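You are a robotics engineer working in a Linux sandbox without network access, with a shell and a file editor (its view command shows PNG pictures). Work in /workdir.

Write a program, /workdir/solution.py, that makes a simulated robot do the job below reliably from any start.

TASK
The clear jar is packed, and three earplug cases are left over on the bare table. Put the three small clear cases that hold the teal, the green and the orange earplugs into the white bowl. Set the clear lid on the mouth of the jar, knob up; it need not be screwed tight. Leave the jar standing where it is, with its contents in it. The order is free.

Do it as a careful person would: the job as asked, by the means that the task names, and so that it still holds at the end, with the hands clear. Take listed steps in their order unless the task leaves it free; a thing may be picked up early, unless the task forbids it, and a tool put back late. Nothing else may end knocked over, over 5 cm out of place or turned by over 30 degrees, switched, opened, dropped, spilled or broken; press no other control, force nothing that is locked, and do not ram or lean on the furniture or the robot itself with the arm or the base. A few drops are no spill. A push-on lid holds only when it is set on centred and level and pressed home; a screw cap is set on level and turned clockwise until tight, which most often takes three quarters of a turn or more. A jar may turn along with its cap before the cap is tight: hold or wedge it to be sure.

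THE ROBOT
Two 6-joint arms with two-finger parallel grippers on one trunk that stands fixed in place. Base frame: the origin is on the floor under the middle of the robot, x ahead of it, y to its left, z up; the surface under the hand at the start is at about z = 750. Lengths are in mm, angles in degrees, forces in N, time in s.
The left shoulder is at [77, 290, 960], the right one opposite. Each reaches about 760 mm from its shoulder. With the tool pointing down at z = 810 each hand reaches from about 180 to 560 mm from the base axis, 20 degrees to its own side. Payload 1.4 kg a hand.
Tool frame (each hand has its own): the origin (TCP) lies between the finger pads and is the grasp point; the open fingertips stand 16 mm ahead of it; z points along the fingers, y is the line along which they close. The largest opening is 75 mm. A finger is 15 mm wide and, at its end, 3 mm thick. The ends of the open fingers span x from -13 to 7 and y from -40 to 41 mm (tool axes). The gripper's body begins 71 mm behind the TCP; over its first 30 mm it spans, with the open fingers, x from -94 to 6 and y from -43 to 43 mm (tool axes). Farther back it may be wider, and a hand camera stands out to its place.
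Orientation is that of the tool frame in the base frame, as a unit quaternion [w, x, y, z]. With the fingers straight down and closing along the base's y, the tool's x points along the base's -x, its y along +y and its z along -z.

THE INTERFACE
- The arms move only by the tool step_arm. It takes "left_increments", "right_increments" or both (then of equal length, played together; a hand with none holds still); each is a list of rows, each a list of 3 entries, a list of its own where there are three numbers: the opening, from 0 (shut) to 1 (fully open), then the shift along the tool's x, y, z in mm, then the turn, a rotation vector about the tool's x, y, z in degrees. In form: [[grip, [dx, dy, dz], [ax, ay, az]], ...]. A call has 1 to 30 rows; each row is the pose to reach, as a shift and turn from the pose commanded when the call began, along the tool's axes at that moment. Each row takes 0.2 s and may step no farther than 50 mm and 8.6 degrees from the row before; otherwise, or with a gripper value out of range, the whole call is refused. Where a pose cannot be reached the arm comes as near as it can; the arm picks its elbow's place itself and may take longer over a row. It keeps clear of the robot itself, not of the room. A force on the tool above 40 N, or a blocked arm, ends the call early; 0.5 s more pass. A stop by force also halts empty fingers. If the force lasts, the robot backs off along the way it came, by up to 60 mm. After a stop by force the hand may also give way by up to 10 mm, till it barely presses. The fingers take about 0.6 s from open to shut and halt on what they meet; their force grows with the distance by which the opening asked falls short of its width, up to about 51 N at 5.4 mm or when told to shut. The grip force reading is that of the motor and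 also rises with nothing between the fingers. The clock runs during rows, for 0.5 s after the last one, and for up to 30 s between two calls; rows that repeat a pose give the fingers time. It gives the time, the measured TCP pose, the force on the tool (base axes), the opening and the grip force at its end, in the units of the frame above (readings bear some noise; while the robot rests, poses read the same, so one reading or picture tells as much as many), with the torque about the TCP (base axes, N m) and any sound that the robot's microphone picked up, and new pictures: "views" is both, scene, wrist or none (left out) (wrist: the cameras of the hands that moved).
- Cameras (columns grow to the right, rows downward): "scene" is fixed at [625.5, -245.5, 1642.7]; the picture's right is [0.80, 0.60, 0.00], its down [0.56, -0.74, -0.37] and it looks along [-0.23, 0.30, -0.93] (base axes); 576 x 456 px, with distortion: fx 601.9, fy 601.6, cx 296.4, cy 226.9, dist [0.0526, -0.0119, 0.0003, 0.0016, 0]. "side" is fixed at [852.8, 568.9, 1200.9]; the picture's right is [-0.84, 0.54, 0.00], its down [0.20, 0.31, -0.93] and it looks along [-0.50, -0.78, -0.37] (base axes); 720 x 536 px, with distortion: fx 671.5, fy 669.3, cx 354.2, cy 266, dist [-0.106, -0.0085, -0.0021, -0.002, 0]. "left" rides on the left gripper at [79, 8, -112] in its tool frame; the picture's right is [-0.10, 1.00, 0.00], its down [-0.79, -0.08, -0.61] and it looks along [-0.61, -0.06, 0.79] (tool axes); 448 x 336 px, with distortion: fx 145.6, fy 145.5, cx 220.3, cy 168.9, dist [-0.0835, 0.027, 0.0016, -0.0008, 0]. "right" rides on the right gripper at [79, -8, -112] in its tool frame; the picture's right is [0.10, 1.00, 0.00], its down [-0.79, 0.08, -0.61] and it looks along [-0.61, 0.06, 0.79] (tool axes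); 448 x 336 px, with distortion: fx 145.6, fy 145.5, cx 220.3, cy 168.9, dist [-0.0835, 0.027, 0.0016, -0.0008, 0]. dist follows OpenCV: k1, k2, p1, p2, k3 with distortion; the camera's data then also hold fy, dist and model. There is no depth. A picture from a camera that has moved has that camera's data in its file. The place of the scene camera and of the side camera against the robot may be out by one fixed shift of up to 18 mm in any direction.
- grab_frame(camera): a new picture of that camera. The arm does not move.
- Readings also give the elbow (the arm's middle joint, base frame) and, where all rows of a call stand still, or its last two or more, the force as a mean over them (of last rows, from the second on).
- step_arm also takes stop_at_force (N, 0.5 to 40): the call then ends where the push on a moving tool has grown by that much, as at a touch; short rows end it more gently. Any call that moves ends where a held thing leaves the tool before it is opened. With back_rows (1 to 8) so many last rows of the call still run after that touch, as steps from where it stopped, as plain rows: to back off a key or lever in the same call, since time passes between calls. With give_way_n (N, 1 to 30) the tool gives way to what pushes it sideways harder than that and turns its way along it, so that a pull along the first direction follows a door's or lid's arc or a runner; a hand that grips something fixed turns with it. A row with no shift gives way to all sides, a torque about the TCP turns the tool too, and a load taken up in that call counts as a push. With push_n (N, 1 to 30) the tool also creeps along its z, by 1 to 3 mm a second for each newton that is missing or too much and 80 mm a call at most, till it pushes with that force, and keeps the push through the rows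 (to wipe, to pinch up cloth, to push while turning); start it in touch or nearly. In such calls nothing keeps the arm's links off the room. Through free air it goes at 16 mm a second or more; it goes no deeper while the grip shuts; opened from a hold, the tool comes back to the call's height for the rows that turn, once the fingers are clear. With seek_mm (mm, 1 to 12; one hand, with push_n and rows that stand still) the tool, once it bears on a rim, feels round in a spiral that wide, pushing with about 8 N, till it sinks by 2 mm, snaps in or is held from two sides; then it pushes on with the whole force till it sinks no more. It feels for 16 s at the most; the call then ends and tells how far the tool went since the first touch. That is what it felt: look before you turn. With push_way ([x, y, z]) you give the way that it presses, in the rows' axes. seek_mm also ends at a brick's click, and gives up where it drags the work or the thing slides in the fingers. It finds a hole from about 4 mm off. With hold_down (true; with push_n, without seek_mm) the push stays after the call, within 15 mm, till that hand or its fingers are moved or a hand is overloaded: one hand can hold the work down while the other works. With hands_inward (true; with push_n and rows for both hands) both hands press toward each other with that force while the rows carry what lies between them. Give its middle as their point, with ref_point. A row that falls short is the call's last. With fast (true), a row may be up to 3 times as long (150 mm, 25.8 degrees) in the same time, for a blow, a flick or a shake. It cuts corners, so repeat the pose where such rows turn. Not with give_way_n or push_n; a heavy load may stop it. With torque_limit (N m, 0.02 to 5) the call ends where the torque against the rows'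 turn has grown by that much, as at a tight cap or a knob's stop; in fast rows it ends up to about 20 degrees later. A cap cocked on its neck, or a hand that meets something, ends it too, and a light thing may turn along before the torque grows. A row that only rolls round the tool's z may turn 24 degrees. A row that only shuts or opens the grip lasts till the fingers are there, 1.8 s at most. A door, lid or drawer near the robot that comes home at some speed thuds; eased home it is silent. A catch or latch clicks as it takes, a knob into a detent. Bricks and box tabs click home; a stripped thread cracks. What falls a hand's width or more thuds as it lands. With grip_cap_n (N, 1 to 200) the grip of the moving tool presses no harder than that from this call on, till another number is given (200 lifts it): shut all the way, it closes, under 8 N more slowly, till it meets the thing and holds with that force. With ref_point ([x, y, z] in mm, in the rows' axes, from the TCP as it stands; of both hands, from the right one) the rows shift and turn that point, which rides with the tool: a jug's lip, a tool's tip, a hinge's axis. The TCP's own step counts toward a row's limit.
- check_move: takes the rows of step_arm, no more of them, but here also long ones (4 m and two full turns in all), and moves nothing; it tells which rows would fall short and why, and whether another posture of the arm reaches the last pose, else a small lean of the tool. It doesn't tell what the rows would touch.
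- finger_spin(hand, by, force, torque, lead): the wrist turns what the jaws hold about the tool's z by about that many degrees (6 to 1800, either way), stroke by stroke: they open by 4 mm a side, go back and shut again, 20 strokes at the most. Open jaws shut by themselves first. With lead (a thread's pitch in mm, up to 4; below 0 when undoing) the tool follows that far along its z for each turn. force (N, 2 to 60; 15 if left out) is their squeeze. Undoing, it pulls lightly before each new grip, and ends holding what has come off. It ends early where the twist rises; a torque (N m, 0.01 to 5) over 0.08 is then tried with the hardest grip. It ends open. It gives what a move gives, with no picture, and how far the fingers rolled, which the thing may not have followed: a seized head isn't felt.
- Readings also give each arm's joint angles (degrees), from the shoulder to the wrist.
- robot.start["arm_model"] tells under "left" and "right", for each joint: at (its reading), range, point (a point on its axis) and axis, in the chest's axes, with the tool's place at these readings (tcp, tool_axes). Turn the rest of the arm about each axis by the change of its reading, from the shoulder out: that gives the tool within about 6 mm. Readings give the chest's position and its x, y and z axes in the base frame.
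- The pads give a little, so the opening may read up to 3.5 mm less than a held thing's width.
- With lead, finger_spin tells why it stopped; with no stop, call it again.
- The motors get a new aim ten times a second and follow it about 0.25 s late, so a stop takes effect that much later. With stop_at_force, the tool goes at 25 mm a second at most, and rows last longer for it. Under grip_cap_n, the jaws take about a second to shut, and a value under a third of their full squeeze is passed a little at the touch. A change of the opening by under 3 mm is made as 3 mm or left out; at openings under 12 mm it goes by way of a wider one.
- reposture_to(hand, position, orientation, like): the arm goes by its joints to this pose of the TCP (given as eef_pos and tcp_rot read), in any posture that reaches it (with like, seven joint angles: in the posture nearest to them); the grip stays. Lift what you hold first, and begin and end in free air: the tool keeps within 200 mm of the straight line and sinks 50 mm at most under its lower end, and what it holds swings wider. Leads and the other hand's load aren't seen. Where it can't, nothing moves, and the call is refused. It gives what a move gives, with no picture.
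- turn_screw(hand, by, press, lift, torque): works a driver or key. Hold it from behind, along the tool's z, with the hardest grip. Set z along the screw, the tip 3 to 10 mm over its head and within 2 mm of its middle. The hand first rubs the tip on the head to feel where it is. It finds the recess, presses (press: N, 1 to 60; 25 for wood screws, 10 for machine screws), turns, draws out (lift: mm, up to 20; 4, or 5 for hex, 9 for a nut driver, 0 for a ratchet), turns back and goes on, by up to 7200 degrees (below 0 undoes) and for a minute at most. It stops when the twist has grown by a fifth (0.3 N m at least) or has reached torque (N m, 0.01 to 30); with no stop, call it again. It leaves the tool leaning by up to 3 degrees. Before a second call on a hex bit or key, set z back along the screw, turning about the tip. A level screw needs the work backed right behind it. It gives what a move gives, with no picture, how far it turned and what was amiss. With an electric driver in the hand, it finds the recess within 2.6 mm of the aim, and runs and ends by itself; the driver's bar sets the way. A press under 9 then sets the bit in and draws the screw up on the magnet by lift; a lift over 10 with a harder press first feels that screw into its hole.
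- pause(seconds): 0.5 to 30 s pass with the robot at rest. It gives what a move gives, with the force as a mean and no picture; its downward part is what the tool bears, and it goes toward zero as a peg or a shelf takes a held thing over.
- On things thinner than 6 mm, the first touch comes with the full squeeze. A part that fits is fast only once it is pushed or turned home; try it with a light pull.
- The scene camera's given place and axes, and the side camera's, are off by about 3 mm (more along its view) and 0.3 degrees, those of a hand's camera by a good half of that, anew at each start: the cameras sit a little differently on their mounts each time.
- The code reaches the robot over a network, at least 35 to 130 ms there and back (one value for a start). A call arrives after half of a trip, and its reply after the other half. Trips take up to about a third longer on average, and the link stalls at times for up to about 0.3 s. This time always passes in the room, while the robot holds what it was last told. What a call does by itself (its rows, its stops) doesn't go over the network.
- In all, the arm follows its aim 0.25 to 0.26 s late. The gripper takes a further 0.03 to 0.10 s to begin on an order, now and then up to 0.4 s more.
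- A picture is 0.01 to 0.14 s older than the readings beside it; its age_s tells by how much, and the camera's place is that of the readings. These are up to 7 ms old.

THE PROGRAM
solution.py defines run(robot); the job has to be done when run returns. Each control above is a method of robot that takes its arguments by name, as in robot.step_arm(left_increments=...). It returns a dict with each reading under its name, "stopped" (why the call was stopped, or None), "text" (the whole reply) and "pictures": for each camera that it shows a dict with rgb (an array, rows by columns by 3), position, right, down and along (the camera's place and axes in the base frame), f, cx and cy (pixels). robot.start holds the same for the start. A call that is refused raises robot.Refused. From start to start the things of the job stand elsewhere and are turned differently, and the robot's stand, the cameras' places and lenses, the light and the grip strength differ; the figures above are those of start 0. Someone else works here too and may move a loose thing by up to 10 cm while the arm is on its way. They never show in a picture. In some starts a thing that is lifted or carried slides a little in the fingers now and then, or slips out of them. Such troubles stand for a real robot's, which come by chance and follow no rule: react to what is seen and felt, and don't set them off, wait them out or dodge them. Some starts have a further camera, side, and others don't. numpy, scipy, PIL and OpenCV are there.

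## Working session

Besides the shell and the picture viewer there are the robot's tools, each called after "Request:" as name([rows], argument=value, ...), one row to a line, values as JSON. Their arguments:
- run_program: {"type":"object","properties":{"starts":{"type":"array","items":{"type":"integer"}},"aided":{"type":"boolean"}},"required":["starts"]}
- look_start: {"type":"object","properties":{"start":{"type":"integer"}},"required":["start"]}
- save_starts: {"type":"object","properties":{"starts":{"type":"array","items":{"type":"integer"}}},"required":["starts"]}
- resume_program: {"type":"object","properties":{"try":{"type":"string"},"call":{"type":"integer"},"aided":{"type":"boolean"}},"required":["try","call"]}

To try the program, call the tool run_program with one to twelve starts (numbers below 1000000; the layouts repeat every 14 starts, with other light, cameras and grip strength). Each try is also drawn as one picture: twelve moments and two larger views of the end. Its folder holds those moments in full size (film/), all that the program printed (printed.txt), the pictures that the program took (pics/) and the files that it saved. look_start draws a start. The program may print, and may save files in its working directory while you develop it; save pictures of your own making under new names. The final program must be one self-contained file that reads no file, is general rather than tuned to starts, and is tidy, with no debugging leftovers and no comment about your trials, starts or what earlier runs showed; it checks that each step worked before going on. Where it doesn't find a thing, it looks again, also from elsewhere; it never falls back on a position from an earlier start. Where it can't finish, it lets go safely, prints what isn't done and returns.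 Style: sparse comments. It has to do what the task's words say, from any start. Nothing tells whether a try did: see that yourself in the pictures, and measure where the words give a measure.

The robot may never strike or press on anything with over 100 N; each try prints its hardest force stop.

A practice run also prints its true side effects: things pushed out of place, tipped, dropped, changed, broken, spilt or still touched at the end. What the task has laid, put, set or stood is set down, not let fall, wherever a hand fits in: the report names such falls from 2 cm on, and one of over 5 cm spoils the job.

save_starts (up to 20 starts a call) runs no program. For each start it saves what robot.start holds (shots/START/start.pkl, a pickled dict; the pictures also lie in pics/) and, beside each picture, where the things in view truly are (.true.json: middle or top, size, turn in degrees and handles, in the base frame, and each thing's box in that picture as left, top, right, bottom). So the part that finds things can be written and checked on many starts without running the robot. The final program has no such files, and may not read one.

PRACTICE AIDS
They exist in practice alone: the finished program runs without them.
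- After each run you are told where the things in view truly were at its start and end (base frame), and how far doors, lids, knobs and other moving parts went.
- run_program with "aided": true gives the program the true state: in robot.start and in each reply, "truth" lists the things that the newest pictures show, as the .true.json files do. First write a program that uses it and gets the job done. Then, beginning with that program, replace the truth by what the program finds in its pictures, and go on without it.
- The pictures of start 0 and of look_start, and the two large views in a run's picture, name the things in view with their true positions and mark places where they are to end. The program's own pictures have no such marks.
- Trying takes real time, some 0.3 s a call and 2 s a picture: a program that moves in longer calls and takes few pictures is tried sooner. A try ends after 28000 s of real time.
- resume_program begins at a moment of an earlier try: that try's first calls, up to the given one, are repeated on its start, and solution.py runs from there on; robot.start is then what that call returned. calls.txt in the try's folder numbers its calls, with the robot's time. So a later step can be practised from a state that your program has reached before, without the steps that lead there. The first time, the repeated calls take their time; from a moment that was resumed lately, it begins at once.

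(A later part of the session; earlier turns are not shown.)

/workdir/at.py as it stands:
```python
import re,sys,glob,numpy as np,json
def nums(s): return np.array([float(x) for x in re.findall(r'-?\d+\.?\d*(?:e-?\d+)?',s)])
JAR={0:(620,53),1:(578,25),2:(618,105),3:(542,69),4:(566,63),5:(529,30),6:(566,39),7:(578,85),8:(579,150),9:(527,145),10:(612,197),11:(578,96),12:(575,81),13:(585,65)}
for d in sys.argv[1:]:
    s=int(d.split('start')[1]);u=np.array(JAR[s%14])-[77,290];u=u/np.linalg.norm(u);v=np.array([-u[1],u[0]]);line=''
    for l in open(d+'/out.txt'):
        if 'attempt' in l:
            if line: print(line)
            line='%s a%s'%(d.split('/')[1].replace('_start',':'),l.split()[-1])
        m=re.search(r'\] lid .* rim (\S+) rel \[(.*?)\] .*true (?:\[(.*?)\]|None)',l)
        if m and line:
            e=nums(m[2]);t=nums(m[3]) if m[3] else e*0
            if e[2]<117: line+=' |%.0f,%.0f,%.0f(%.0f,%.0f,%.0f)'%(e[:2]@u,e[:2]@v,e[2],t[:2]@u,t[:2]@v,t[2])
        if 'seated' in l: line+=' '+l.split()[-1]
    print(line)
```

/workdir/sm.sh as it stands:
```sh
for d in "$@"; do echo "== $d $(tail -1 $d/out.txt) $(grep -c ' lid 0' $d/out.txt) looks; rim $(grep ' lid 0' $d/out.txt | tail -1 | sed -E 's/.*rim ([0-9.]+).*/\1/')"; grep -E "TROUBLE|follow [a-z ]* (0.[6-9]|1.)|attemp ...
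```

Request:
run_program(starts=[206,202,208,30,31,32], aided=true)

```text
start 206: the program ran to its end; ended at 526 s after 229 calls; force stops 0; side effects: none; picture: runs/018_start206/film.png
truly, at the start (base frame, mm): earplug case middle [382.0, 102.0, 755.0], turned 88.0 degrees; bowl middle [603.0, -133.0, 773.0], turned 93.0 degrees; earplug case middle [409.0, -27.0, 755.0], turned 141.0 degrees; earplug case middle [333.0, 45.0, 755.0], turned -153.0 degrees; jar lid middle [460.0, 170.0, 772.0], turned 180.0 degrees; knobbed jar middle [612.0, 197.0, 800.0], turned -121.0 degrees; case lid middle [409.0, -27.0, 765.0], turned to -0.0 degrees (shut 0.0, open 170.0); case lid middle [382.0, 102.0, 765.0], turned to -0.0 degrees (shut 0.0, open 170.0); earplug middle [403.0, -24.0, 757.0], turned -126.0 degrees; earplug middle [382.0, 108.0, 757.0], turned -179.0 degrees; earplug middle [415.0, -31.0, 757.0], turned 55.0 degrees; earplug middle [383.0, 95.0, 757.0], turned 1.0 degrees; case lid middle [333.0, 45.0, 765.0], turned to -0.0 degrees (shut 0.0, open 170.0); earplug middle [327.0, 41.0, 757.0], turned -60.0 degrees; earplug middle [339.0, 49.0, 757.0], turned 120.0 degrees; case lid middle [612.0, 197.0, 785.0], turned to -0.0 degrees (shut 0.0, open 170.0)
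truly, at the end (base frame, mm): earplug case middle [591.0, -137.0, 766.0], turned 106.0 degrees; bowl middle [603.0, -133.0, 773.0], turned 93.0 degrees; earplug case middle [627.0, -128.0, 768.0], turned 106.0 degrees; earplug case middle [586.0, -141.0, 783.0], turned 105.0 degrees; jar lid middle [460.0, 170.0, 772.0], turned 180.0 degrees; knobbed jar middle [612.0, 197.0, 800.0], turned -121.0 degrees; case lid middle [584.0, -141.0, 793.0], turned to -0.0 degrees (shut 0.0, open 170.0); earplug middle [588.0, -148.0, 785.0], turned 19.0 degrees; earplug middle [583.0, -135.0, 784.0], turned -161.0 degrees; case lid middle [590.0, -137.0, 776.0], turned to -0.0 degrees (shut 0.0, open 170.0); earplug middle [593.0, -144.0, 768.0], turned 20.0 degrees; earplug middle [588.0, -131.0, 767.0], turned -160.0 degrees
truly, parts that move: case lid turns from 0 (shut) to 170 (open) degrees: -0 at the start, -0 to -0 on the way, -0 at the end; case lid turns from 0 (shut) to 170 (open) degrees: -0 at the start, -0 to -0 on the way, -0 at the end; case lid turns from 0 (shut) to 170 (open) degrees: -0 at the start, -0 to -0 on the way, -0 at the end; case lid turns from 0 (shut) to 170 (open) degrees: -0 at the start, -0 to -0 on the way, -0 at the end; case lid turns from 0 (shut) to 170 (open) degrees: -0 at the start, -0 to -0 on the way, -0 at the end; case lid turns from 0 (shut) to 170 (open) degrees: -0 at the start, -0 to -0 on the way, -0 at the end; case lid turns from 0 (shut) to 170 (open) degrees: -0 at the start, -0 to -0 on the way, -0 at the end; case lid turns from 0 (shut) to 170 (open) degrees: -0 at the start, -0 to -0 on the way, -0 at the end
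Not done: the lid is not seated on the jar.

start 202: the program ran to its end; ended at 354 s after 156 calls; force stops 0; side effects: none; picture: runs/018_start202/film.png
truly, at the start (base frame, mm): earplug case middle [433.0, 13.0, 755.0], turned -150.0 degrees; bowl middle [532.0, -135.0, 773.0], turned 150.0 degrees; earplug case middle [404.0, -58.0, 755.0], turned 108.0 degrees; earplug case middle [303.0, 4.0, 755.0], turned 160.0 degrees; jar lid middle [410.0, 120.0, 772.0], turned 180.0 degrees; knobbed jar middle [566.0, 39.0, 800.0], turned -97.0 degrees; case lid middle [303.0, 4.0, 765.0], turned to -0.0 degrees (shut 0.0, open 170.0); earplug middle [310.0, 2.0, 757.0], turned 73.0 degrees; earplug middle [296.0, 5.0, 757.0], turned -107.0 degrees; case lid middle [404.0, -58.0, 765.0], turned to -0.0 degrees (shut 0.0, open 170.0); earplug middle [407.0, -64.0, 757.0], turned 22.0 degrees; earplug middle [401.0, -52.0, 757.0], turned -159.0 degrees; case lid middle [433.0, 13.0, 765.0], turned to -0.0 degrees (shut 0.0, open 170.0); earplug middle [428.0, 9.0, 757.0], turned -57.0 degrees; earplug middle [439.0, 17.0, 757.0], turned 123.0 degrees; case lid middle [566.0, 39.0, 785.0], turned to -0.0 degrees (shut 0.0, open 170.0)
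truly, at the end (base frame, mm): earplug case middle [517.0, -136.0, 771.0], turned -86.0 degrees; bowl middle [533.0, -136.0, 773.0], turned 150.0 degrees; earplug case middle [552.0, -130.0, 766.0], turned 107.0 degrees; earplug case middle [553.0, -154.0, 780.0], turned 118.0 degrees; jar lid middle [572.0, 37.0, 863.0], turned -178.0 degrees; knobbed jar middle [572.0, 37.0, 800.0], turned -91.0 degrees; case lid middle [512.0, -138.0, 780.0], turned to -0.0 degrees (shut 0.0, open 170.0); earplug middle [514.0, -142.0, 771.0], turned 1.0 degrees; earplug middle [513.0, -129.0, 772.0], turned -178.0 degrees; case lid middle [553.0, -160.0, 788.0], turned to -0.0 degrees (shut 0.0, open 170.0); earplug middle [551.0, -155.0, 782.0], turned -164.0 degrees; earplug middle [555.0, -163.0, 776.0], turned 18.0 degrees; case lid middle [549.0, -131.0, 776.0], turned to -0.0 degrees (shut 0.0, open 170.0); earplug middle [553.0, -137.0, 768.0], turned 20.0 degrees; earplug middle [548.0, -125.0, 768.0], turned -160.0 degrees
truly, parts that move: case lid turns from 0 (shut) to 170 (open) degrees: -0 at the start, -0 to -0 on the way, -0 at the end; case lid turns from 0 (shut) to 170 (open) degrees: -0 at the start, -0 to -0 on the way, -0 at the end; case lid turns from 0 (shut) to 170 (open) degrees: -0 at the start, -0 to -0 on the way, -0 at the end; case lid turns from 0 (shut) to 170 (open) degrees: -0 at the start, -0 to -0 on the way, -0 at the end; case lid turns from 0 (shut) to 170 (open) degrees: -0 at the start, -0 to -0 on the way, -0 at the end; case lid turns from 0 (shut) to 170 (open) degrees: -0 at the start, -0 to -0 on the way, -0 at the end; case lid turns from 0 (shut) to 170 (open) degrees: -0 at the start, -0 to -0 on the way, -0 at the end; case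 lid turns from 0 (shut) to 170 (open) degrees: -0 at the start, -0 to -0 on the way, -0 at the end
Done: the three cases are in the bowl and the lid is on the jar.

start 208: the program ran to its end; ended at 345 s after 156 calls; force stops 0; side effects: none; picture: runs/018_start208/film.png
truly, at the start (base frame, mm): earplug case middle [450.0, 27.0, 755.0], turned 138.0 degrees; bowl middle [570.0, -201.0, 773.0], turned -112.0 degrees; earplug case middle [410.0, -60.0, 755.0], turned -85.0 degrees; earplug case middle [324.0, 5.0, 755.0], turned 90.0 degrees; jar lid middle [410.0, 120.0, 772.0], turned 180.0 degrees; knobbed jar middle [575.0, 81.0, 800.0], turned -102.0 degrees; case lid middle [324.0, 5.0, 765.0], turned to -0.0 degrees (shut 0.0, open 170.0); earplug middle [323.0, 12.0, 757.0], turned -177.0 degrees; earplug middle [325.0, -2.0, 757.0], turned 3.0 degrees; case lid middle [450.0, 27.0, 765.0], turned to -0.0 degrees (shut 0.0, open 170.0); earplug middle [445.0, 31.0, 757.0], turned -129.0 degrees; case lid middle [410.0, -60.0, 765.0], turned to -0.0 degrees (shut 0.0, open 170.0); earplug middle [456.0, 23.0, 757.0], turned 51.0 degrees; earplug middle [411.0, -67.0, 757.0], turned 8.0 degrees; earplug middle [409.0, -53.0, 757.0], turned -172.0 degrees; case lid middle [575.0, 81.0, 785.0], turned to -0.0 degrees (shut 0.0, open 170.0)
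truly, at the end (base frame, mm): earplug case middle [560.0, -205.0, 763.0], turned 101.0 degrees; bowl middle [570.0, -201.0, 773.0], turned -112.0 degrees; earplug case middle [598.0, -198.0, 769.0], turned -82.0 degrees; earplug case middle [558.0, -214.0, 781.0], turned 102.0 degrees; jar lid middle [579.0, 79.0, 863.0], turned -175.0 degrees; knobbed jar middle [579.0, 79.0, 800.0], turned -104.0 degrees; case lid middle [558.0, -214.0, 791.0], turned to -0.0 degrees (shut 0.0, open 170.0); earplug middle [561.0, -222.0, 783.0], turned 15.0 degrees; earplug middle [556.0, -209.0, 783.0], turned -166.0 degrees; case lid middle [559.0, -205.0, 773.0], turned to -0.0 degrees (shut 0.0, open 170.0); earplug middle [562.0, -212.0, 765.0], turned 14.0 degrees; earplug middle [558.0, -199.0, 765.0], turned -166.0 degrees; case lid middle [594.0, -198.0, 778.0], turned to -0.0 degrees (shut 0.0, open 170.0); earplug middle [596.0, -206.0, 769.0], turned 8.0 degrees; earplug middle [594.0, -192.0, 769.0], turned -169.0 degrees; case lid middle [603.0, 492.0, 769.0], turned to -0.0 degrees (shut 0.0, open 170.0)
truly, parts that move: case lid turns from 0 (shut) to 170 (open) degrees: -0 at the start, -0 to -0 on the way, -0 at the end; case lid turns from 0 (shut) to 170 (open) degrees: -0 at the start, -0 to -0 on the way, -0 at the end; case lid turns from 0 (shut) to 170 (open) degrees: -0 at the start, -0 to -0 on the way, -0 at the end; case lid turns from 0 (shut) to 170 (open) degrees: -0 at the start, -0 to -0 on the way, -0 at the end; case lid turns from 0 (shut) to 170 (open) degrees: -0 at the start, -0 to -0 on the way, -0 at the end; case lid turns from 0 (shut) to 170 (open) degrees: -0 at the start, -0 to -0 on the way, -0 at the end; case lid turns from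 0 (shut) to 170 (open) degrees: -0 at the start, -0 to -0 on the way, -0 at the end; case lid turns from 0 (shut) to 170 (open) degrees: -0 at the start, -0 to -0 on the way, -0 at the end
Done: the three cases are in the bowl and the lid is on the jar.

start 30: the program ran to its end; ended at 705 s after 327 calls; force stops 0; side effects: none; picture: runs/018_start30/film.png
truly, at the start (base frame, mm): earplug case middle [433.0, 63.0, 755.0], turned -107.0 degrees; bowl middle [699.0, -96.0, 773.0], turned 78.0 degrees; earplug case middle [456.0, -27.0, 755.0], turned 80.0 degrees; earplug case middle [324.0, 80.0, 755.0], turned -1.0 degrees; jar lid middle [460.0, 170.0, 772.0], turned 180.0 degrees; knobbed jar middle [618.0, 105.0, 800.0], turned 28.0 degrees; case lid middle [324.0, 80.0, 765.0], turned to -0.0 degrees (shut 0.0, open 170.0); earplug middle [317.0, 79.0, 757.0], turned -88.0 degrees; earplug middle [331.0, 81.0, 757.0], turned 92.0 degrees; case lid middle [433.0, 63.0, 765.0], turned to -0.0 degrees (shut 0.0, open 170.0); earplug middle [434.0, 70.0, 757.0], turned 166.0 degrees; case lid middle [456.0, -27.0, 765.0], turned to -0.0 degrees (shut 0.0, open 170.0); earplug middle [456.0, -34.0, 757.0], turned -7.0 degrees; earplug middle [432.0, 57.0, 757.0], turned -14.0 degrees; earplug middle [456.0, -20.0, 757.0], turned 173.0 degrees; case lid middle [618.0, 105.0, 785.0], turned to -0.0 degrees (shut 0.0, open 170.0)
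truly, at the end (base frame, mm): earplug case middle [728.0, -88.0, 771.0], turned -70.0 degrees; bowl middle [699.0, -96.0, 773.0], turned 78.0 degrees; earplug case middle [703.0, -98.0, 773.0], turned 110.0 degrees; earplug case middle [682.0, -104.0, 775.0], turned -67.0 degrees; jar lid middle [627.0, 103.0, 863.0], turned 179.0 degrees; knobbed jar middle [627.0, 103.0, 800.0], turned 24.0 degrees; ceiling light switch middle [29.0, -448.0, 1302.0], turned to 6.0 degrees (shut -6.0, open 6.0)
truly, parts that move: case lid turns from 0 (shut) to 170 (open) degrees: -0 at the start, -0 to -0 on the way, -0 at the end; case lid turns from 0 (shut) to 170 (open) degrees: -0 at the start, -0 to -0 on the way, -0 at the end; case lid turns from 0 (shut) to 170 (open) degrees: -0 at the start, -0 to -0 on the way, -0 at the end; case lid turns from 0 (shut) to 170 (open) degrees: -0 at the start, -0 to -0 on the way, -0 at the end; ceiling light switch turns from -6 (shut) to 6 (open) degrees: 6 at the start, 6 to 6 on the way, 6 at the end; case lid turns from 0 (shut) to 170 (open) degrees: -0 at the start, -0 to -0 on the way, -0 at the end; case lid turns from 0 (shut) to 170 (open) degrees: -0 at the start, -0 to -0 on the way, -0 at the end; case lid turns from 0 (shut) to 170 (open) degrees: -0 at the start, -0 to -0 on the way, -0 at the end
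Beginning again: the bowl does not look as expected.
Beginning again: the bowl does not look as expected.
Beginning again: the bowl does not look as expected.
Beginning again: the right arm stopped: stopped in row 10 (right hand): the held thing left the tool; the commanded pose is now the measured one.
Beginning again: the orange case slipped.
Done: the three cases are in the bowl and the lid is on the jar.

start 31: the program ran to its end; ended at 345 s after 156 calls; force stops 0; side effects: none; picture: runs/018_start31/film.png
truly, at the start (base frame, mm): earplug case middle [446.0, 13.0, 755.0], turned -128.0 degrees; bowl middle [554.0, -122.0, 773.0], turned -27.0 degrees; earplug case middle [389.0, -81.0, 755.0], turned 13.0 degrees; earplug case middle [313.0, -22.0, 755.0], turned 153.0 degrees; jar lid middle [410.0, 120.0, 772.0], turned 180.0 degrees; knobbed jar middle [542.0, 69.0, 800.0], turned 6.0 degrees; case lid middle [389.0, -81.0, 765.0], turned to -0.0 degrees (shut 0.0, open 170.0); case lid middle [313.0, -22.0, 765.0], turned to -0.0 degrees (shut 0.0, open 170.0); earplug middle [382.0, -84.0, 757.0], turned -74.0 degrees; earplug middle [319.0, -24.0, 757.0], turned 66.0 degrees; earplug middle [395.0, -79.0, 757.0], turned 106.0 degrees; earplug middle [307.0, -20.0, 757.0], turned -114.0 degrees; case lid middle [446.0, 13.0, 765.0], turned to -0.0 degrees (shut 0.0, open 170.0); earplug middle [442.0, 7.0, 757.0], turned -34.0 degrees; earplug middle [449.0, 19.0, 757.0], turned 145.0 degrees; earplug middle [535.0, 67.0, 777.0]
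truly, at the end (base frame, mm): earplug case middle [542.0, -127.0, 764.0], turned -69.0 degrees; bowl middle [554.0, -122.0, 773.0], turned -27.0 degrees; earplug case middle [580.0, -113.0, 768.0], turned -69.0 degrees; earplug case middle [565.0, -119.0, 784.0], turned 110.0 degrees; jar lid middle [549.0, 68.0, 863.0], turned -179.0 degrees; knobbed jar middle [549.0, 68.0, 800.0], turned 9.0 degrees; case lid middle [543.0, -127.0, 774.0], turned to -0.0 degrees (shut 0.0, open 170.0); earplug middle [544.0, -133.0, 766.0], turned 24.0 degrees; earplug middle [539.0, -121.0, 766.0], turned -156.0 degrees; case lid middle [563.0, -119.0, 794.0], turned to -0.0 degrees (shut 0.0, open 170.0); earplug middle [568.0, -125.0, 787.0], turned 23.0 degrees; earplug middle [562.0, -113.0, 786.0], turned -157.0 degrees; case lid middle [575.0, -114.0, 778.0], turned to -0.0 degrees (shut 0.0, open 170.0); earplug middle [578.0, -120.0, 769.0], turned 21.0 degrees; earplug middle [573.0, -107.0, 769.0], turned -157.0 degrees
truly, parts that move: case lid turns from 0 (shut) to 170 (open) degrees: -0 at the start, -0 to -0 on the way, -0 at the end; case lid turns from 0 (shut) to 170 (open) degrees: -0 at the start, -0 to -0 on the way, -0 at the end; case lid turns from 0 (shut) to 170 (open) degrees: -0 at the start, -0 to -0 on the way, -0 at the end; case lid turns from 0 (shut) to 170 (open) degrees: -0 at the start, -0 to -0 on the way, -0 at the end; case lid turns from 0 (shut) to 170 (open) degrees: -0 at the start, -0 to -0 on the way, -0 at the end; case lid turns from 0 (shut) to 170 (open) degrees: -0 at the start, -0 to -0 on the way, -0 at the end; case lid turns from 0 (shut) to 170 (open) degrees: -0 at the start, -0 to -0 on the way, -0 at the end; case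 lid turns from 0 (shut) to 170 (open) degrees: -0 at the start, -0 to -0 on the way, -0 at the end
Done: the three cases are in the bowl and the lid is on the jar.

start 32: the program ran to its end; ended at 339 s after 156 calls; force stops 0; side effects: none; picture: runs/018_start32/film.png
truly, at the start (base frame, mm): earplug case middle [403.0, -27.0, 755.0], turned -34.0 degrees; bowl middle [615.0, -267.0, 773.0], turned -14.0 degrees; earplug case middle [406.0, -158.0, 755.0], turned 98.0 degrees; earplug case middle [308.0, -67.0, 755.0], turned 17.0 degrees; jar lid middle [410.0, 70.0, 772.0], turned 180.0 degrees; knobbed jar middle [566.0, 63.0, 800.0], turned -35.0 degrees; case lid middle [308.0, -67.0, 765.0], turned to -0.0 degrees (shut 0.0, open 170.0); earplug middle [302.0, -70.0, 757.0], turned -70.0 degrees; case lid middle [406.0, -158.0, 765.0], turned to -0.0 degrees (shut 0.0, open 170.0); earplug middle [314.0, -64.0, 757.0], turned 110.0 degrees; earplug middle [404.0, -152.0, 757.0], turned -169.0 degrees; earplug middle [408.0, -165.0, 757.0], turned 11.0 degrees; case lid middle [403.0, -27.0, 765.0], turned to -0.0 degrees (shut 0.0, open 170.0); earplug middle [397.0, -24.0, 757.0], turned -121.0 degrees; earplug middle [409.0, -30.0, 757.0], turned 59.0 degrees; earplug middle [559.0, 66.0, 777.0]
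truly, at the end (base frame, mm): earplug case middle [607.0, -270.0, 762.0], turned -79.0 degrees; bowl middle [619.0, -267.0, 773.0], turned -15.0 degrees; earplug case middle [647.0, -267.0, 769.0], turned 91.0 degrees; earplug case middle [639.0, -262.0, 785.0], turned -90.0 degrees; jar lid middle [575.0, 60.0, 863.0], turned -169.0 degrees; knobbed jar middle [575.0, 60.0, 800.0], turned -25.0 degrees; case lid middle [607.0, -270.0, 772.0], turned to -0.0 degrees (shut 0.0, open 170.0); earplug middle [606.0, -278.0, 764.0], turned 10.0 degrees; earplug middle [603.0, -264.0, 764.0], turned -168.0 degrees
truly, parts that move: case lid turns from 0 (shut) to 170 (open) degrees: -0 at the start, -0 to -0 on the way, -0 at the end; case lid turns from 0 (shut) to 170 (open) degrees: -0 at the start, -0 to -0 on the way, -0 at the end; case lid turns from 0 (shut) to 170 (open) degrees: -0 at the start, -0 to -0 on the way, -0 at the end; case lid turns from 0 (shut) to 170 (open) degrees: -0 at the start, -0 to -0 on the way, -0 at the end; case lid turns from 0 (shut) to 170 (open) degrees: -0 at the start, -0 to -0 on the way, -0 at the end; case lid turns from 0 (shut) to 170 (open) degrees: -0 at the start, -0 to -0 on the way, -0 at the end; case lid turns from 0 (shut) to 170 (open) degrees: -0 at the start, -0 to -0 on the way, -0 at the end; case lid turns from 0 (shut) to 170 (open) degrees: -0 at the start, -0 to -0 on the way, -0 at the end
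Done: the three cases are in the bowl and the lid is on the jar.
```

```bash
cd /workdir; python at.py runs/018*; sh sm.sh runs/018*; grep -E "hint|locate jar" runs/018_start206/out.txt | cut -c1-120
```

```text
018:202 a0 |-7,0,117(-10,2,117) |-8,1,112(-10,3,112) |-7,1,99(-9,1,100) |-0,0,98(-4,0,99) |-1,0,95(-3,1,95) |-1,-0,91(0,0,90) |-2,-0,90(0,0,91) True

018:208 a0 |-7,2,111(-8,1,111) |-6,2,102(-7,1,102) |-4,-0,99(-6,-1,99) |-2,0,94(-3,-1,94) |-3,-0,90(0,-1,90) |-5,1,91(0,0,91) True
018:30 a0 |-7,-0,112(-10,-0,112) |-8,0,101(-11,1,101) |-2,-0,97(-4,1,98) |4,1,98(2,1,97) |-1,0,91(1,0,91) |-1,-0,90(0,0,91) True
018:31 a0 |-6,1,109(-8,2,111) |-7,2,100(-8,3,102) |0,-0,97(-2,1,98) |-1,0,96(1,2,96) |-1,-0,91(1,0,91) |-2,-0,91(0,0,91) True
018:32 a0 |-8,1,112(-10,2,111) |-7,1,100(-10,2,100) |0,0,100(-3,1,100) |-1,0,94(-2,0,94) |-1,0,91(0,1,90) |-1,-0,91(0,0,91) True
== runs/018_start202 [156] real time 550.3823835849762 11 looks; rim 90.8
== runs/018_start206 [229] real time 651.52818775177 3 looks; rim [16] locate lid 0.89  [449.  162.3 750. ] vs true [-11.   -7.7]
== runs/018_start208 [156] real time 514.4978904724121 7 looks; rim 91.7
== runs/018_start30 [327] real time 950.4247553348541 13 looks; rim 90.6
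[28] TROUBLE the bowl does not look as expected
[70] TROUBLE the bowl does not look as expected
[151] TROUBLE the bowl does not look as expected
[185] TROUBLE the right arm stopped: stopped in row 10 (right hand): the held thing left the tool; the commanded pose is now the measured one
[191] TROUBLE the orange case slipped
[197] reposture [ 0.3  0.  -0.2  0.1 -0.1  0.1]
== runs/018_start31 [156] real time 491.2512080669403 11 looks; rim 94.2
== runs/018_start32 [156] real time 532.53626704216 7 looks; rim 91.3
[5] locate jar 0.26  [ 266.8 -346.3  750. ] vs true [-345.2 -543.3]
[9] locate jar 0.16  [492.2  33.8 750. ] vs true [-119.8 -163.2]
[16] locate jar 0.45  [687.5 321.6 750. ] vs true [ 75.5 124.6]
[23] locate jar 0.32  [615.5 194.4 750. ] vs true [ 3.5 -2.6]
[30] locate jar 0.42  [542.6 -65.9 750. ] vs true [ -69.4 -262.9]
[33] locate jar 0.73  [598.6 206.2 750. ] vs true [-13.4   9.2]
[33] hint jar [598.6 206.2 750. ]
[38] locate jar 0.11  [767.1 323.2 750. ] vs true [155.1 126.2]
[41] hint jar [687.5 321.6 750. ]
[46] locate jar 0.18  [ 834.4 -101.4  750. ] vs true [ 222.4 -298.4]
[49] hint jar [542.6 -65.9 750. ]
[54] locate jar 0.61  [604.7 190.9 750. ] vs true [-7.3 -6.1]
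[57] hint jar [615.5 194.4 750. ]
[62] locate jar 0.28  [ 795.3 -195.3  750. ] vs true [ 183.3 -392.3]
[100] locate jar 0.24  [ 248.2 -322.7  750. ] vs true [-363.8 -519.7]
[104] locate jar 0.22  [490.6  26.1 750. ] vs true [-121.4 -170.9]
[110] locate jar 0.46  [722.  337.9 750. ] vs true [110.  140.9]
[116] locate jar 0.3  [610.9 195.1 750. ] vs true [-1.1 -1.9]
[122] locate jar 0.41  [540.9 -64.6 750. ] vs true [ -71.1 -261.6]
[125] locate jar 0.73  [598.7 206.2 750. ] vs true [-13.3   9.2]
[125] hint jar [598.7 206.2 750. ]
[130] locate jar 0.13  [766.  318.6 750. ] vs true [154.  121.6]
[133] hint jar [722.  337.9 750. ]
[138] locate jar 0.22  [ 842.7 -110.5  750. ] vs true [ 230.7 -307.5]
[141] hint jar [540.9 -64.6 750. ]
[146] locate jar 0.06  [601.2 201.4 750. ] vs true [-10.8   4.4]
[149] hint jar [610.9 195.1 750. ]
[154] locate jar 0.12  [766.4 312.7 750. ] vs true [154.4 115.7]
[193] locate jar 0.26  [ 252.6 -324.6  750. ] vs true [-359.4 -521.6]
[229] locate jar 0.23  [ 262.3 -342.   750. ] vs true [-349.7 -539. ]
```

```bash
cd /workdir; python -c "
import cv2,numpy as np
R=[cv2.imread(f'runs/018_start206/o_{n}_lookout.png') for n in ('038','054','062')]
for r in R: r[:,:448]=np.clip(r[:,:448]*1.6,0,255)
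cv2.imwrite('v/a.png',cv2.resize(np.vstack([r[:220] for r in R]),None,fx=1.6,fy=1.6,interpolation=cv2.INTER_CUBIC))
"; grep -vE "  move|bowl spot|filled|gripped|lifted|released|  grip" runs/018_start30/out.txt | cut -c1-190 | sed -E 's/ +/ /g' | awk -F'[][]' '$2<215' | grep -vE "survey (jar|lid)|grasp" | head -100
```

```text
[5] locate bowl 1.0 [695.1 -90.6 750. ] vs true [-3.9 5.4]
[5] locate jar 0.65 [614.8 108.2 750. ] vs true [-3.2 3.2]
[5] locate lid 0.86 [457.9 173. 750. ] vs true [-2.1 3. ]
[5] locate orange case 0.74 False [323.4 83.7 750. ] vs true [-0.6 3.7]
[5] locate teal or green case 0.96 False [431.6 66.9 750. ] vs true [-1.4 3.9]
[5] locate teal or green case 0.99 False [454.7 -22.4 750. ] vs true [-1.3 4.6]
[11] look teal or green case err [ -3. -10.7 -3.2 -3. 3.6 -5.2] moved [ 0.8 -0.9 -0. ] {'bow0': 0.96, 'jar1': 0.25, 'lid2': 0.85, 'ora3': 0.0, 'tea4': 0.94, 'tea5': 0.96}
[15] look teal or green case err [ -3.1 -11.2 -4.6 -3.3 4.1 -5.5] moved [-0. -0.2 -0.2] {'bow0': 0.0, 'jar1': 0.1, 'lid2': 0.79, 'ora3': 0.0, 'tea4': 0.86, 'tea5': 0.92}
[17] look teal or green case err [ -3.1 -11.4 -3.9 -3. 4.3 -5.6] moved [-0.6 0.1 -0.1] {'bow0': 0.0, 'jar1': 0.06, 'lid2': 0.83, 'ora3': 0.0, 'tea4': 0.8, 'tea5': 0.9}
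[23] hold 0.87 [ 0.5 0.1 -0.6 0.9 -2.9 0.2] 34.8
[28] hold 0.18 [ 0. 0. 0. 0. -0. 0.] 34.5
[28] look bowl err [ -3.1 -11.4 -3.9 -3. 4.3 -5.6] moved [0. 0. 0.] {'bow0': 0.09, 'jar1': 0.0, 'lid2': 0.0, 'ora3': 0.0, 'tea4': 0.0}
[28] follow bowl 0.51 [34.9 14.3 -0. ]
[28] TROUBLE the bowl does not look as expected
[29] trouble [('earpl', [433, 63, 755], 0, None), ('bowl', [699, -96, 773], 0, None), ('earpl', [713, -78, 819], 47, None), ('earpl', [324, 80, 755], 0, None), ('jar l', [460, 170, 772], 0, 
[33] hold 0.42 [-0.5 -1.5 -3.5 3.1 -2.7 -0.1] 34.5
[33] look None err [ -2.2 -12.3 -18.1 -1.9 6.9 -4.6] moved None {'bow0': -0.34, 'jar1': 0.14, 'lid2': 0.41, 'ora3': 0.66, 'tea4': 0.81}
[33] follow bowl 0.35 [-105.8 -104.2 -0. ]
[33] follow jar 0.0 False
[37] before release [('earpl', [433, 63, 755], 0, None), ('bowl', [699, -96, 773], 0, None), ('earpl', [460, -26, 766], 50, None), ('earpl', [324, 80, 755], 0, None), ('jar l', [460, 170, 77
[45] survey bowl 1.0 [695.1 -90.6 750. ] vs true [-3.9 5.4]
[45] survey orange case 0.74 [323.3 83.9 750. ] vs true [-0.7 3.9]
[45] survey teal or green case 0.96 [431.7 66.9 750. ] vs true [-1.3 3.9]
[45] locate teal or green case 0.96 False [462. -18.9 750. ] vs true [-2. 4.1]
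[51] look teal or green case err [ 5.7 -9.9 -8.3 -3.3 5.7 -5.7] moved [-1. -1.6 0.8] {'bow0': 0.0, 'jar1': 0.11, 'lid2': 0.0, 'ora3': 0.0, 'tea4': 0.94, 'tea5': 0.91}
[51] follow jar 0.26 [-6.1 -1.8 -0. ]
[55] look teal or green case err [ 2.4 -8.8 -6.2 -3.1 6. -5.3] moved [ 0.9 -0.8 -1.6] {'bow0': 0.0, 'jar1': -0.08, 'lid2': 0.0, 'ora3': 0.0, 'tea4': 0.93, 'tea5': 0.89}
[57] look teal or green case err [ 1.8 -8.6 -5. -2.8 6. -5.2] moved [-0.1 1. 1.4] {'bow0': 0.0, 'jar1': 0.0, 'lid2': 0.0, 'ora3': 0.0, 'tea4': 0.91, 'tea5': 0.86}
[65] hold 0.85 [-1.4 -0.5 -0.8 -1.8 -0.9 -0.5] 36.2
[70] hold 0.17 [0. 0. 0. 0. 0. 0.] 36.2
[70] look bowl err [ 1.8 -8.6 -5. -2.8 6. -5.2] moved [0. 0. 0.] {'bow0': 0.1, 'jar1': 0.0, 'lid2': 0.0, 'ora3': 0.0, 'tea4': 0.0}
[70] follow bowl 0.44 [33.5 16.9 -0. ]
[70] TROUBLE the bowl does not look as expected
[71] trouble [('earpl', [433, 63, 755], 0, None), ('bowl', [699, -96, 773], 0, None), ('earpl', [705, -81, 822], 39, None), ('earpl', [324, 80, 755], 0, None), ('jar l', [460, 170, 772], 0, 
[75] hold 0.33 [-2.1 -1. -3.6 -4.7 7. -0. ] 36.0
[75] look None err [ 0.9 -11.8 -20.8 -0.7 7.1 -3.4] moved None {'bow0': 0.71, 'jar1': -0.1, 'lid2': 0.6, 'ora3': 0.69, 'tea4': 0.83}
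[75] follow jar 0.0 False
[78] before release [('earpl', [433, 63, 755], 0, None), ('bowl', [699, -96, 773], 0, None), ('earpl', [458, -28, 764], 39, None), ('earpl', [324, 80, 755], 0, None), ('jar l', [460, 170, 77
[86] survey bowl 1.0 [695.1 -90.6 750. ] vs true [-3.9 5.4]
[86] survey orange case 0.74 [323.4 83.8 750. ] vs true [-0.6 3.8]
[86] survey teal or green case 0.96 [431.5 67. 750. ] vs true [-1.5 4. ]
[86] locate teal or green case 0.91 False [463.3 -18.7 750. ] vs true [-0.7 5.3]
[92] look teal or green case err [ 1.9 -8.1 -11.4 -4.2 2.7 -6. ] moved [ 0.8 3. -1.8] {'bow0': 0.93, 'jar1': 0.27, 'lid2': 0.53, 'ora3': 0.0, 'tea4': 0.94, 'tea5': 0.87}
[96] look teal or green case err [ 0.5 -9.3 -9.7 -4.2 2.7 -6.2] moved [ 0.4 -0.9 0. ] {'bow0': 0.0, 'jar1': 0.0, 'lid2': 0.39, 'ora3': 0.0, 'tea4': 0.91, 'tea5': 0.81}
[98] look teal or green case err [ 0. -9.8 -9.2 -4.1 2.8 -6.3] moved [-0.6 0.5 0.1] {'bow0': 0.0, 'jar1': 0.0, 'lid2': 0.39, 'ora3': 0.0, 'tea4': 0.9, 'tea5': 0.79}
[104] hold 0.82 [-2.3 2.6 0.8 1.3 0.6 0.5] 34.8
[110] hold 0.62 [ 0.4 0.1 0.3 -1.4 2.1 0.4] 34.8
[110] look bowl err [ -0.9 -8. -24.1 -0.5 4.7 -6.1] moved [ 7.4 -15.1 0. ] {'bow0': 0.56, 'jar1': 0.0, 'lid2': 0.0, 'ora3': 0.0, 'tea4': 0.0}
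[113] hold 0.69 [-3.4 -1. -0.6 0.4 5.1 0.5] 34.8
[113] look bowl err [ -0.6 -8.5 -29.2 -0.1 4.1 -6.1] moved [-2.4 4.5 0. ] {'bow0': 0.58, 'jar1': 0.0, 'lid2': 0.0, 'ora3': 0.0, 'tea4': 0.0}
[116] hold 0.59 [ 5.6 1.6 0.7 -4. 5.8 -0. ] 34.8
[116] look bowl err [ -0.6 -8.5 -29.2 -0.1 4.1 -6.1] moved [0. 0. 0.] {'bow0': 0.12, 'jar1': 0.0, 'lid2': 0.0, 'ora3': 0.0, 'tea4': 0.0}
[120] before release [('earpl', [724, -92, 785], 38, None), ('bowl', [699, -96, 773], 0, None), ('earpl', [464, -24, 755], 0, None), ('earpl', [324, 80, 755], 0, None), ('jar l', [460, 170, 
[128] survey bowl 1.0 [695. -90.6 750. ] vs true [-4. 5.4]
[128] survey orange case 0.75 [323.3 83.8 750. ] vs true [-0.7 3.8]
[128] survey teal or green case 0.92 [463.4 -18.6 750. ] vs true [-0.6 5.4]
[134] look orange case err [ 6.2 -30.5 -21.8 -1.4 1.5 -4.8] moved [ 5.6 -3.3 1. ] {'bow0': 0.0, 'jar1': 0.18, 'lid2': 0.83, 'ora3': 0.76, 'tea4': 0.55}
[134] follow jar 0.18 [24.9 22.5 0. ]
[138] look orange case err [ 6.3 -30.7 -12. -2.7 2.4 -4.8] moved [-3. 0.1 -0.3] {'bow0': 0.0, 'jar1': 0.0, 'lid2': 0.77, 'ora3': 0.84, 'tea4': 0.0}
[140] look orange case err [ 5.2 -30.6 -9.3 -3.8 2.7 -4.6] moved [-1.1 0.1 -0.9] {'bow0': 0.0, 'jar1': 0.0, 'lid2': 0.8, 'ora3': 0.85, 'tea4': 0.0}
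[146] hold 0.59 [ 1.8 0. -2.1 4.8 -2.7 -0.1] 34.8
[151] hold 0.46 [ 3.9 -0.4 -1.1 -0.6 1. 0.2] 34.8
[151] look bowl err [ 5.2 -30.6 -9.3 -3.8 2.7 -4.6] moved [0. 0. 0.] {'bow0': 0.02, 'jar1': 0.0, 'lid2': 0.0, 'tea3': 0.0}
[151] follow bowl 0.1 [ 86.3 -46.3 0. ]
[151] TROUBLE the bowl does not look as expected
[152] trouble [('earpl', [726, -90, 769], 24, None), ('bowl', [699, -96, 773], 0, None), ('earpl', [464, -24, 755], 0, None), ('earpl', [689, -64, 828], 44, None), ('jar l', [460, 170, 772],
[157] hold 0.56 [ 1.8 -0.5 -4.7 -3.1 3.4 -0. ] 34.8
[157] look None err [ 2. -15.7 -23.2 -2.1 7.1 -3.4] moved None {'bow0': 0.0, 'jar1': 0.05, 'lid2': 0.95, 'tea3': 0.74}
[157] follow jar 0.0 False
[161] before release [('earpl', [726, -90, 769], 24, None), ('bowl', [699, -96, 773], 0, None), ('earpl', [464, -24, 755], 0, None), ('earpl', [434, 69, 766], 48, None), ('jar l', [460, 170,
[169] survey bowl 1.0 [695. -90.6 750. ] vs true [-4. 5.4]
[169] survey teal or green case 0.91 [463.4 -18.6 750. ] vs true [-0.6 5.4]
[169] locate orange case 0.87 False [437.3 76.4 750. ] vs true [-1.7 3.4]
[175] look orange case err [ -2.7 -19.8 -12.1 -2.9 4. -5.1] moved [ 0.5 -0. -0.8] {'bow0': 0.95, 'jar1': 0.44, 'lid2': 0.9, 'ora3': 0.85, 'tea4': 0.8}
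[179] look orange case err [ -4.3 -16.4 -16. -2.9 4. -4.8] moved [-0.3 -0.5 2.6] {'bow0': 0.0, 'jar1': 0.0, 'lid2': 0.9, 'ora3': 0.74, 'tea4': 0.8}
[181] look orange case err [ -3.7 -16.6 -14.6 -3. 4.7 -4.8] moved [-0.4 0.3 -0.3] {'bow0': 0.0, 'jar1': 0.0, 'lid2': 0.92, 'ora3': 0.76, 'tea4': 0.79}
[185] clock: 411.7
left_tcp_rot: [0.004, -0.003, 1.0, 0.002]
left_wrist_force: [0.4, 0.0, 0.2]
left_ft_torque: [-0.04, 0.01, 0.01]
left_opening: 56.0
left_grip_force: 0.2
left_joint angles: [-20.6, -10.3, 0.0, 113.8, 76.0, 90.0, -20.3]
right_tcp_rot: [0.245, -0.419, 0.868, 0.104]
right_wrist_force: [2.3, 1.3, -0.7]
right_ft_torque: [0.03, -0.08, 0.03]
right_opening: 10.1
right_grip_force: 0.0
right_elbow: [211.0, -144.0, 1135.9]
right joints allow a turn about the tool's z of: [120.0, -110.0]
chest position: [0.0, -0.1, 960.0]
chest axes: [[1.0, 0.0, 0.0], [0.0, 1.0, 0.0], [0.0, 0.0, 1.0]]
stopped in row 10 (right hand): the held thing left the tool; the commanded pose is now the measured one
[185] TROUBLE the right arm stopped: stopped in row 10 (right hand): the held thing left the tool; the commanded pose is now the measured one
[186] trouble [('earpl', [726, -90, 769], 24, None), ('bowl', [699, -96, 773], 0, None), ('earpl', [464, -24, 755], 0, None), ('earpl', [441, 70, 755], 0, None), ('jar l', [460, 170, 772], 0
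[191] TROUBLE the orange case slipped
[192] trouble [('earpl', [726, -90, 769], 24, None), ('bowl', [699, -96, 773], 0, None), ('earpl', [464, -24, 755], 0, None), ('earpl', [451, 79, 755], 0, None), ('jar l', [460, 170, 772], 0
[197] reposture [ 0.3 0. -0.2 0.1 -0.1 0.1]
[198] survey bowl 1.0 [695. -90.6 750. ] vs true [-4. 5.4]
[198] survey teal or green case 0.91 [463.3 -18.6 750. ] vs true [-0.7 5.4]
```

View /workdir/v/a.png

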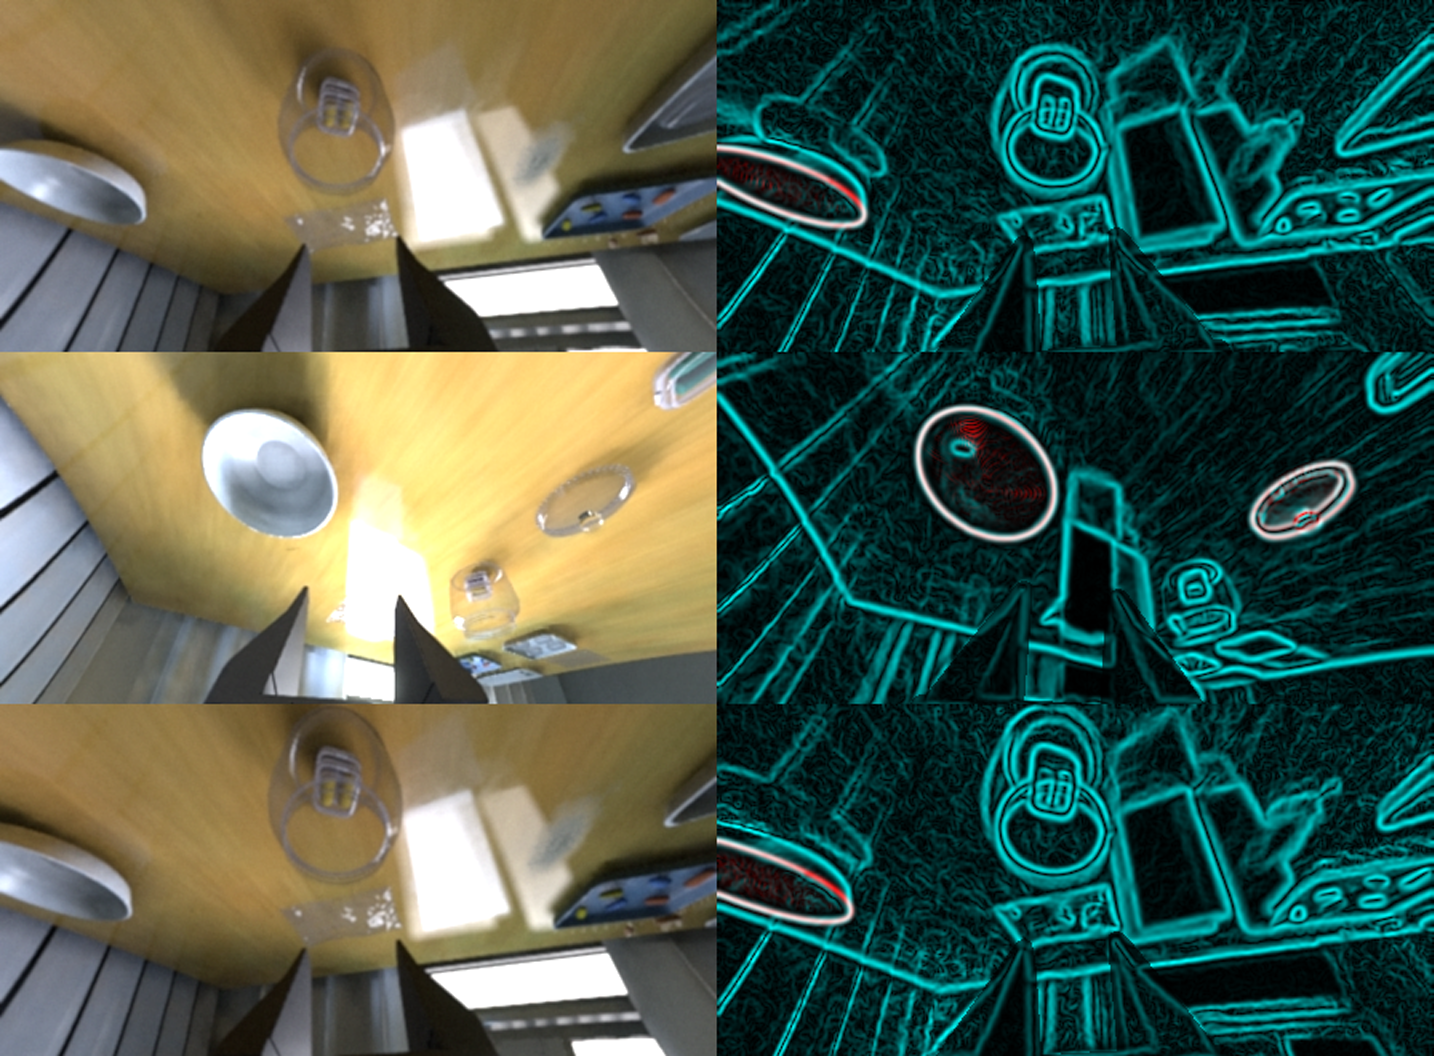

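```bash
cd /workdir; python -c "
import cv2,numpy as np
R=[cv2.imread(f'runs/018_start30/o_{n}_look.png') for n in ('011','028','110','116','151','134')]
R=[r[:230] for r in R]
cv2.imwrite('v/a.png',np.vstack([np.hstack(R[i:i+2]) for i in (0,2,4)]))
"; grep -vE "  move|bowl spot|filled|gripped|lifted|  grip" runs/018_start30/out.txt | cut -c1-190 | sed -E 's/ +/ /g' | awk -F'[][]' '$2>197 && $2<290' | grep -vE "survey|grasp" | head -40
```

```text
left_eef_pos: [228.8, 379.9, 980.3]
right_wrist_force: [2.3, 1.3, -0.7]
right_elbow: [211.0, -144.0, 1135.9]
[198] locate orange case 0.87 False [448.9 82.1 750. ] vs true [-1.1 3.1]
[204] look lid err [-1.2 5.4 2.2 2.5 -1.7 -2.1] moved [0.8 1.5 0. ] {'bow0': 0.82, 'jar1': 0.27, 'lid2': 0.85, 'ora3': 0.86, 'tea4': 0.84}
[208] look lid err [-0.7 3. 2.2 2.8 -1.2 -1.7] moved [ 0.1 -0.7 0. ] {'bow0': 0.75, 'jar1': 0.32, 'lid2': 0.81, 'ora3': 0.82, 'tea4': 0.75}
[213] look lid err [ 0.7 1.8 0.8 2.7 -1.7 -1.8] moved [ 0.8 -2. 0. ] {'bow0': 0.0, 'jar1': 0.23, 'lid2': 0.87, 'ora3': 0.83, 'tea4': 0.68}
[220] hold 0.8 [-0.1 -0.2 0.1 -0.3 0.4 0. ] 16.8
[224] hold 0.63 [ 1.7 -0.3 -0.6 -0.3 -1.1 -0. ] 16.8
[224] look jar err [-1.5 2.4 -0.3 3.2 -2. -2.3] moved [3.5 0.2 0. ] {'bow0': 0.94, 'jar1': 0.89, 'ora2': 0.0, 'tea3': 0.0}
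[224] attempt 0
[226] lid 0.7 0.78 err [-1.7 3.8 -0.7 3.2 -1.9 -2.1] knob [-1.8 0.2 5. ] rim 124.9 rel [ -7.9 2.5 119.8] [-7.4 2. ] true [-10. 4. 120.] tilt 7 jar [618. 105.] 0
[229] lid 0.67 0.77 err [-2.4 4.3 -0.4 3.2 -1.8 -2.2] knob [-1.8 0.2 4.9] rim 118.2 rel [ -6.3 1.8 112. ] [-8.8 3.3] true [-10. 3. 112.] tilt 9 jar [618. 105.] 0
[231] lid 0.66 0.74 err [-2.3 4.6 0. 3. -1.8 -2.2] knob [-2.1 0.1 5.2] rim 106.3 rel [ -7.1 2.7 100.7] [-7.9 3.2] true [-10. 4. 101.] tilt 8 jar [618. 105.] 0
[233] lid 0.69 0.76 err [-2.1 4.9 0.2 2.9 -1.8 -2.1] knob [-1.6 0.2 5.2] rim 103.0 rel [-1.8 0.5 97.4] [-8. 2.9] true [-4. 2. 98.] tilt 9 jar [621. 104.] 0
[235] lid 0.53 0.62 err [-2.5 2.8 -0.9 2.8 -2. -2.4] knob [-2.6 0.1 6. ] rim 99.0 rel [ 4.4 -0.9 97.5] [-2.3 0.4] true [ 2. 0. 97.] tilt 2 jar [625. 104.] 4
[237] lid 0.78 0.81 err [-2.7 2.3 -0.3 3.1 -2. -2.5] knob [-1.4 0.8 4.4] rim 91.2 rel [-0.4 0.5 90.6] [-0. 0.9] true [ 1. 0. 91.] tilt 0 jar [627. 103.] 0
[239] before release [('earpl', [726, -90, 769], 24, None), ('bowl', [699, -96, 773], 0, None), ('earpl', [464, -24, 755], 0, None), ('earpl', [450, 79, 755], 0, None), ('jar l', [628, 103, 
[241] released [('earpl', [726, -90, 769], 24, None), ('bowl', [699, -96, 773], 0, None), ('earpl', [464, -24, 755], 0, None), ('earpl', [450, 79, 755], 0, None), ('jar l', [627, 103, 863], 
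[243] lid 0.79 0.81 err [-2.7 2.1 -1.4 3. -1.9 -2.6] knob [ 3.9 -0.9 10.1] rim 90.6 rel [-1. 0.1 90.3] [-0.5 0.1] true [ 0. 0. 91.] tilt 0 jar [627. 103.] 0
[243] gain 0.2563509244796043 [([0.81, 0.79], array([-1. , 0.1, 90.3])), ([0.81, 0.79], array([-1.1, 0.1, 90.3]))]
[243] seated True
[254] look teal or green case err [ -0.4 -20.1 -7.5 -4.6 5.2 -5.2] moved [-0.2 1.7 -0.2] {'bow0': 0.0, 'jar1': 0.27, 'ora2': 0.91, 'tea3': 0.82}
[258] look teal or green case err [ -0.4 -20.2 -5.1 -4.9 5.7 -5.2] moved [-0.9 2.6 -1.9] {'bow0': 0.0, 'jar1': 0.0, 'ora2': 0.0, 'tea3': 0.77}
[260] look teal or green case err [ -0.4 -20.2 -4.4 -5.1 6.1 -5.2] moved [-0. 0.1 2.8] {'bow0': 0.0, 'jar1': 0.0, 'ora2': 0.0, 'tea3': 0.72}
[266] hold 0.69 [ 3.4 1. 0.5 -1.8 2.6 -0.4] 34.8
[272] hold -0.02 [0. 0. 0. 0. 0. 0.] 34.8
[272] look bowl err [ -1.2 -17.7 -22.3 1. 7.3 -4.8] moved [ 7. -20.5 0. ] {'bow0': 0.89, 'jar1': 0.2, 'ora2': 0.0}
[272] follow jar 0.47 [ 6.2 -22.5 -0. ]
[275] hold 0.41 [ 2.8 -2.7 -0.7 -0.1 13. -0.2] 34.8
[275] look bowl err [ -1.4 -17.7 -23.2 2.2 7.1 -4.7] moved [1.6 0.4 0. ] {'bow0': 0.89, 'jar1': -0.07, 'ora2': 0.0}
[275] follow jar 0.29 [ 12.4 -12.6 -0. ]
[277] hold 0.58 [-0.2 -4. -1.4 -0. 2.4 -0.3] 34.8
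[277] look bowl err [ -1.4 -17.9 -23.3 2.2 7.5 -4.7] moved [0.6 4. 0. ] {'bow0': 0.83, 'jar1': 0.0, 'ora2': 0.0}
[280] before release [('earpl', [728, -88, 771], 35, None), ('bowl', [699, -96, 773], 0, None), ('earpl', [704, -98, 774], 45, None), ('earpl', [450, 79, 755], 0, None), ('jar l', [627, 103,
[282] released [('earpl', [728, -88, 771], 35, None), ('bowl', [699, -96, 773], 0, None), ('earpl', [703, -98, 773], 48, None), ('earpl', [450, 79, 755], 0, None), ('jar l', [627, 103, 863],
```

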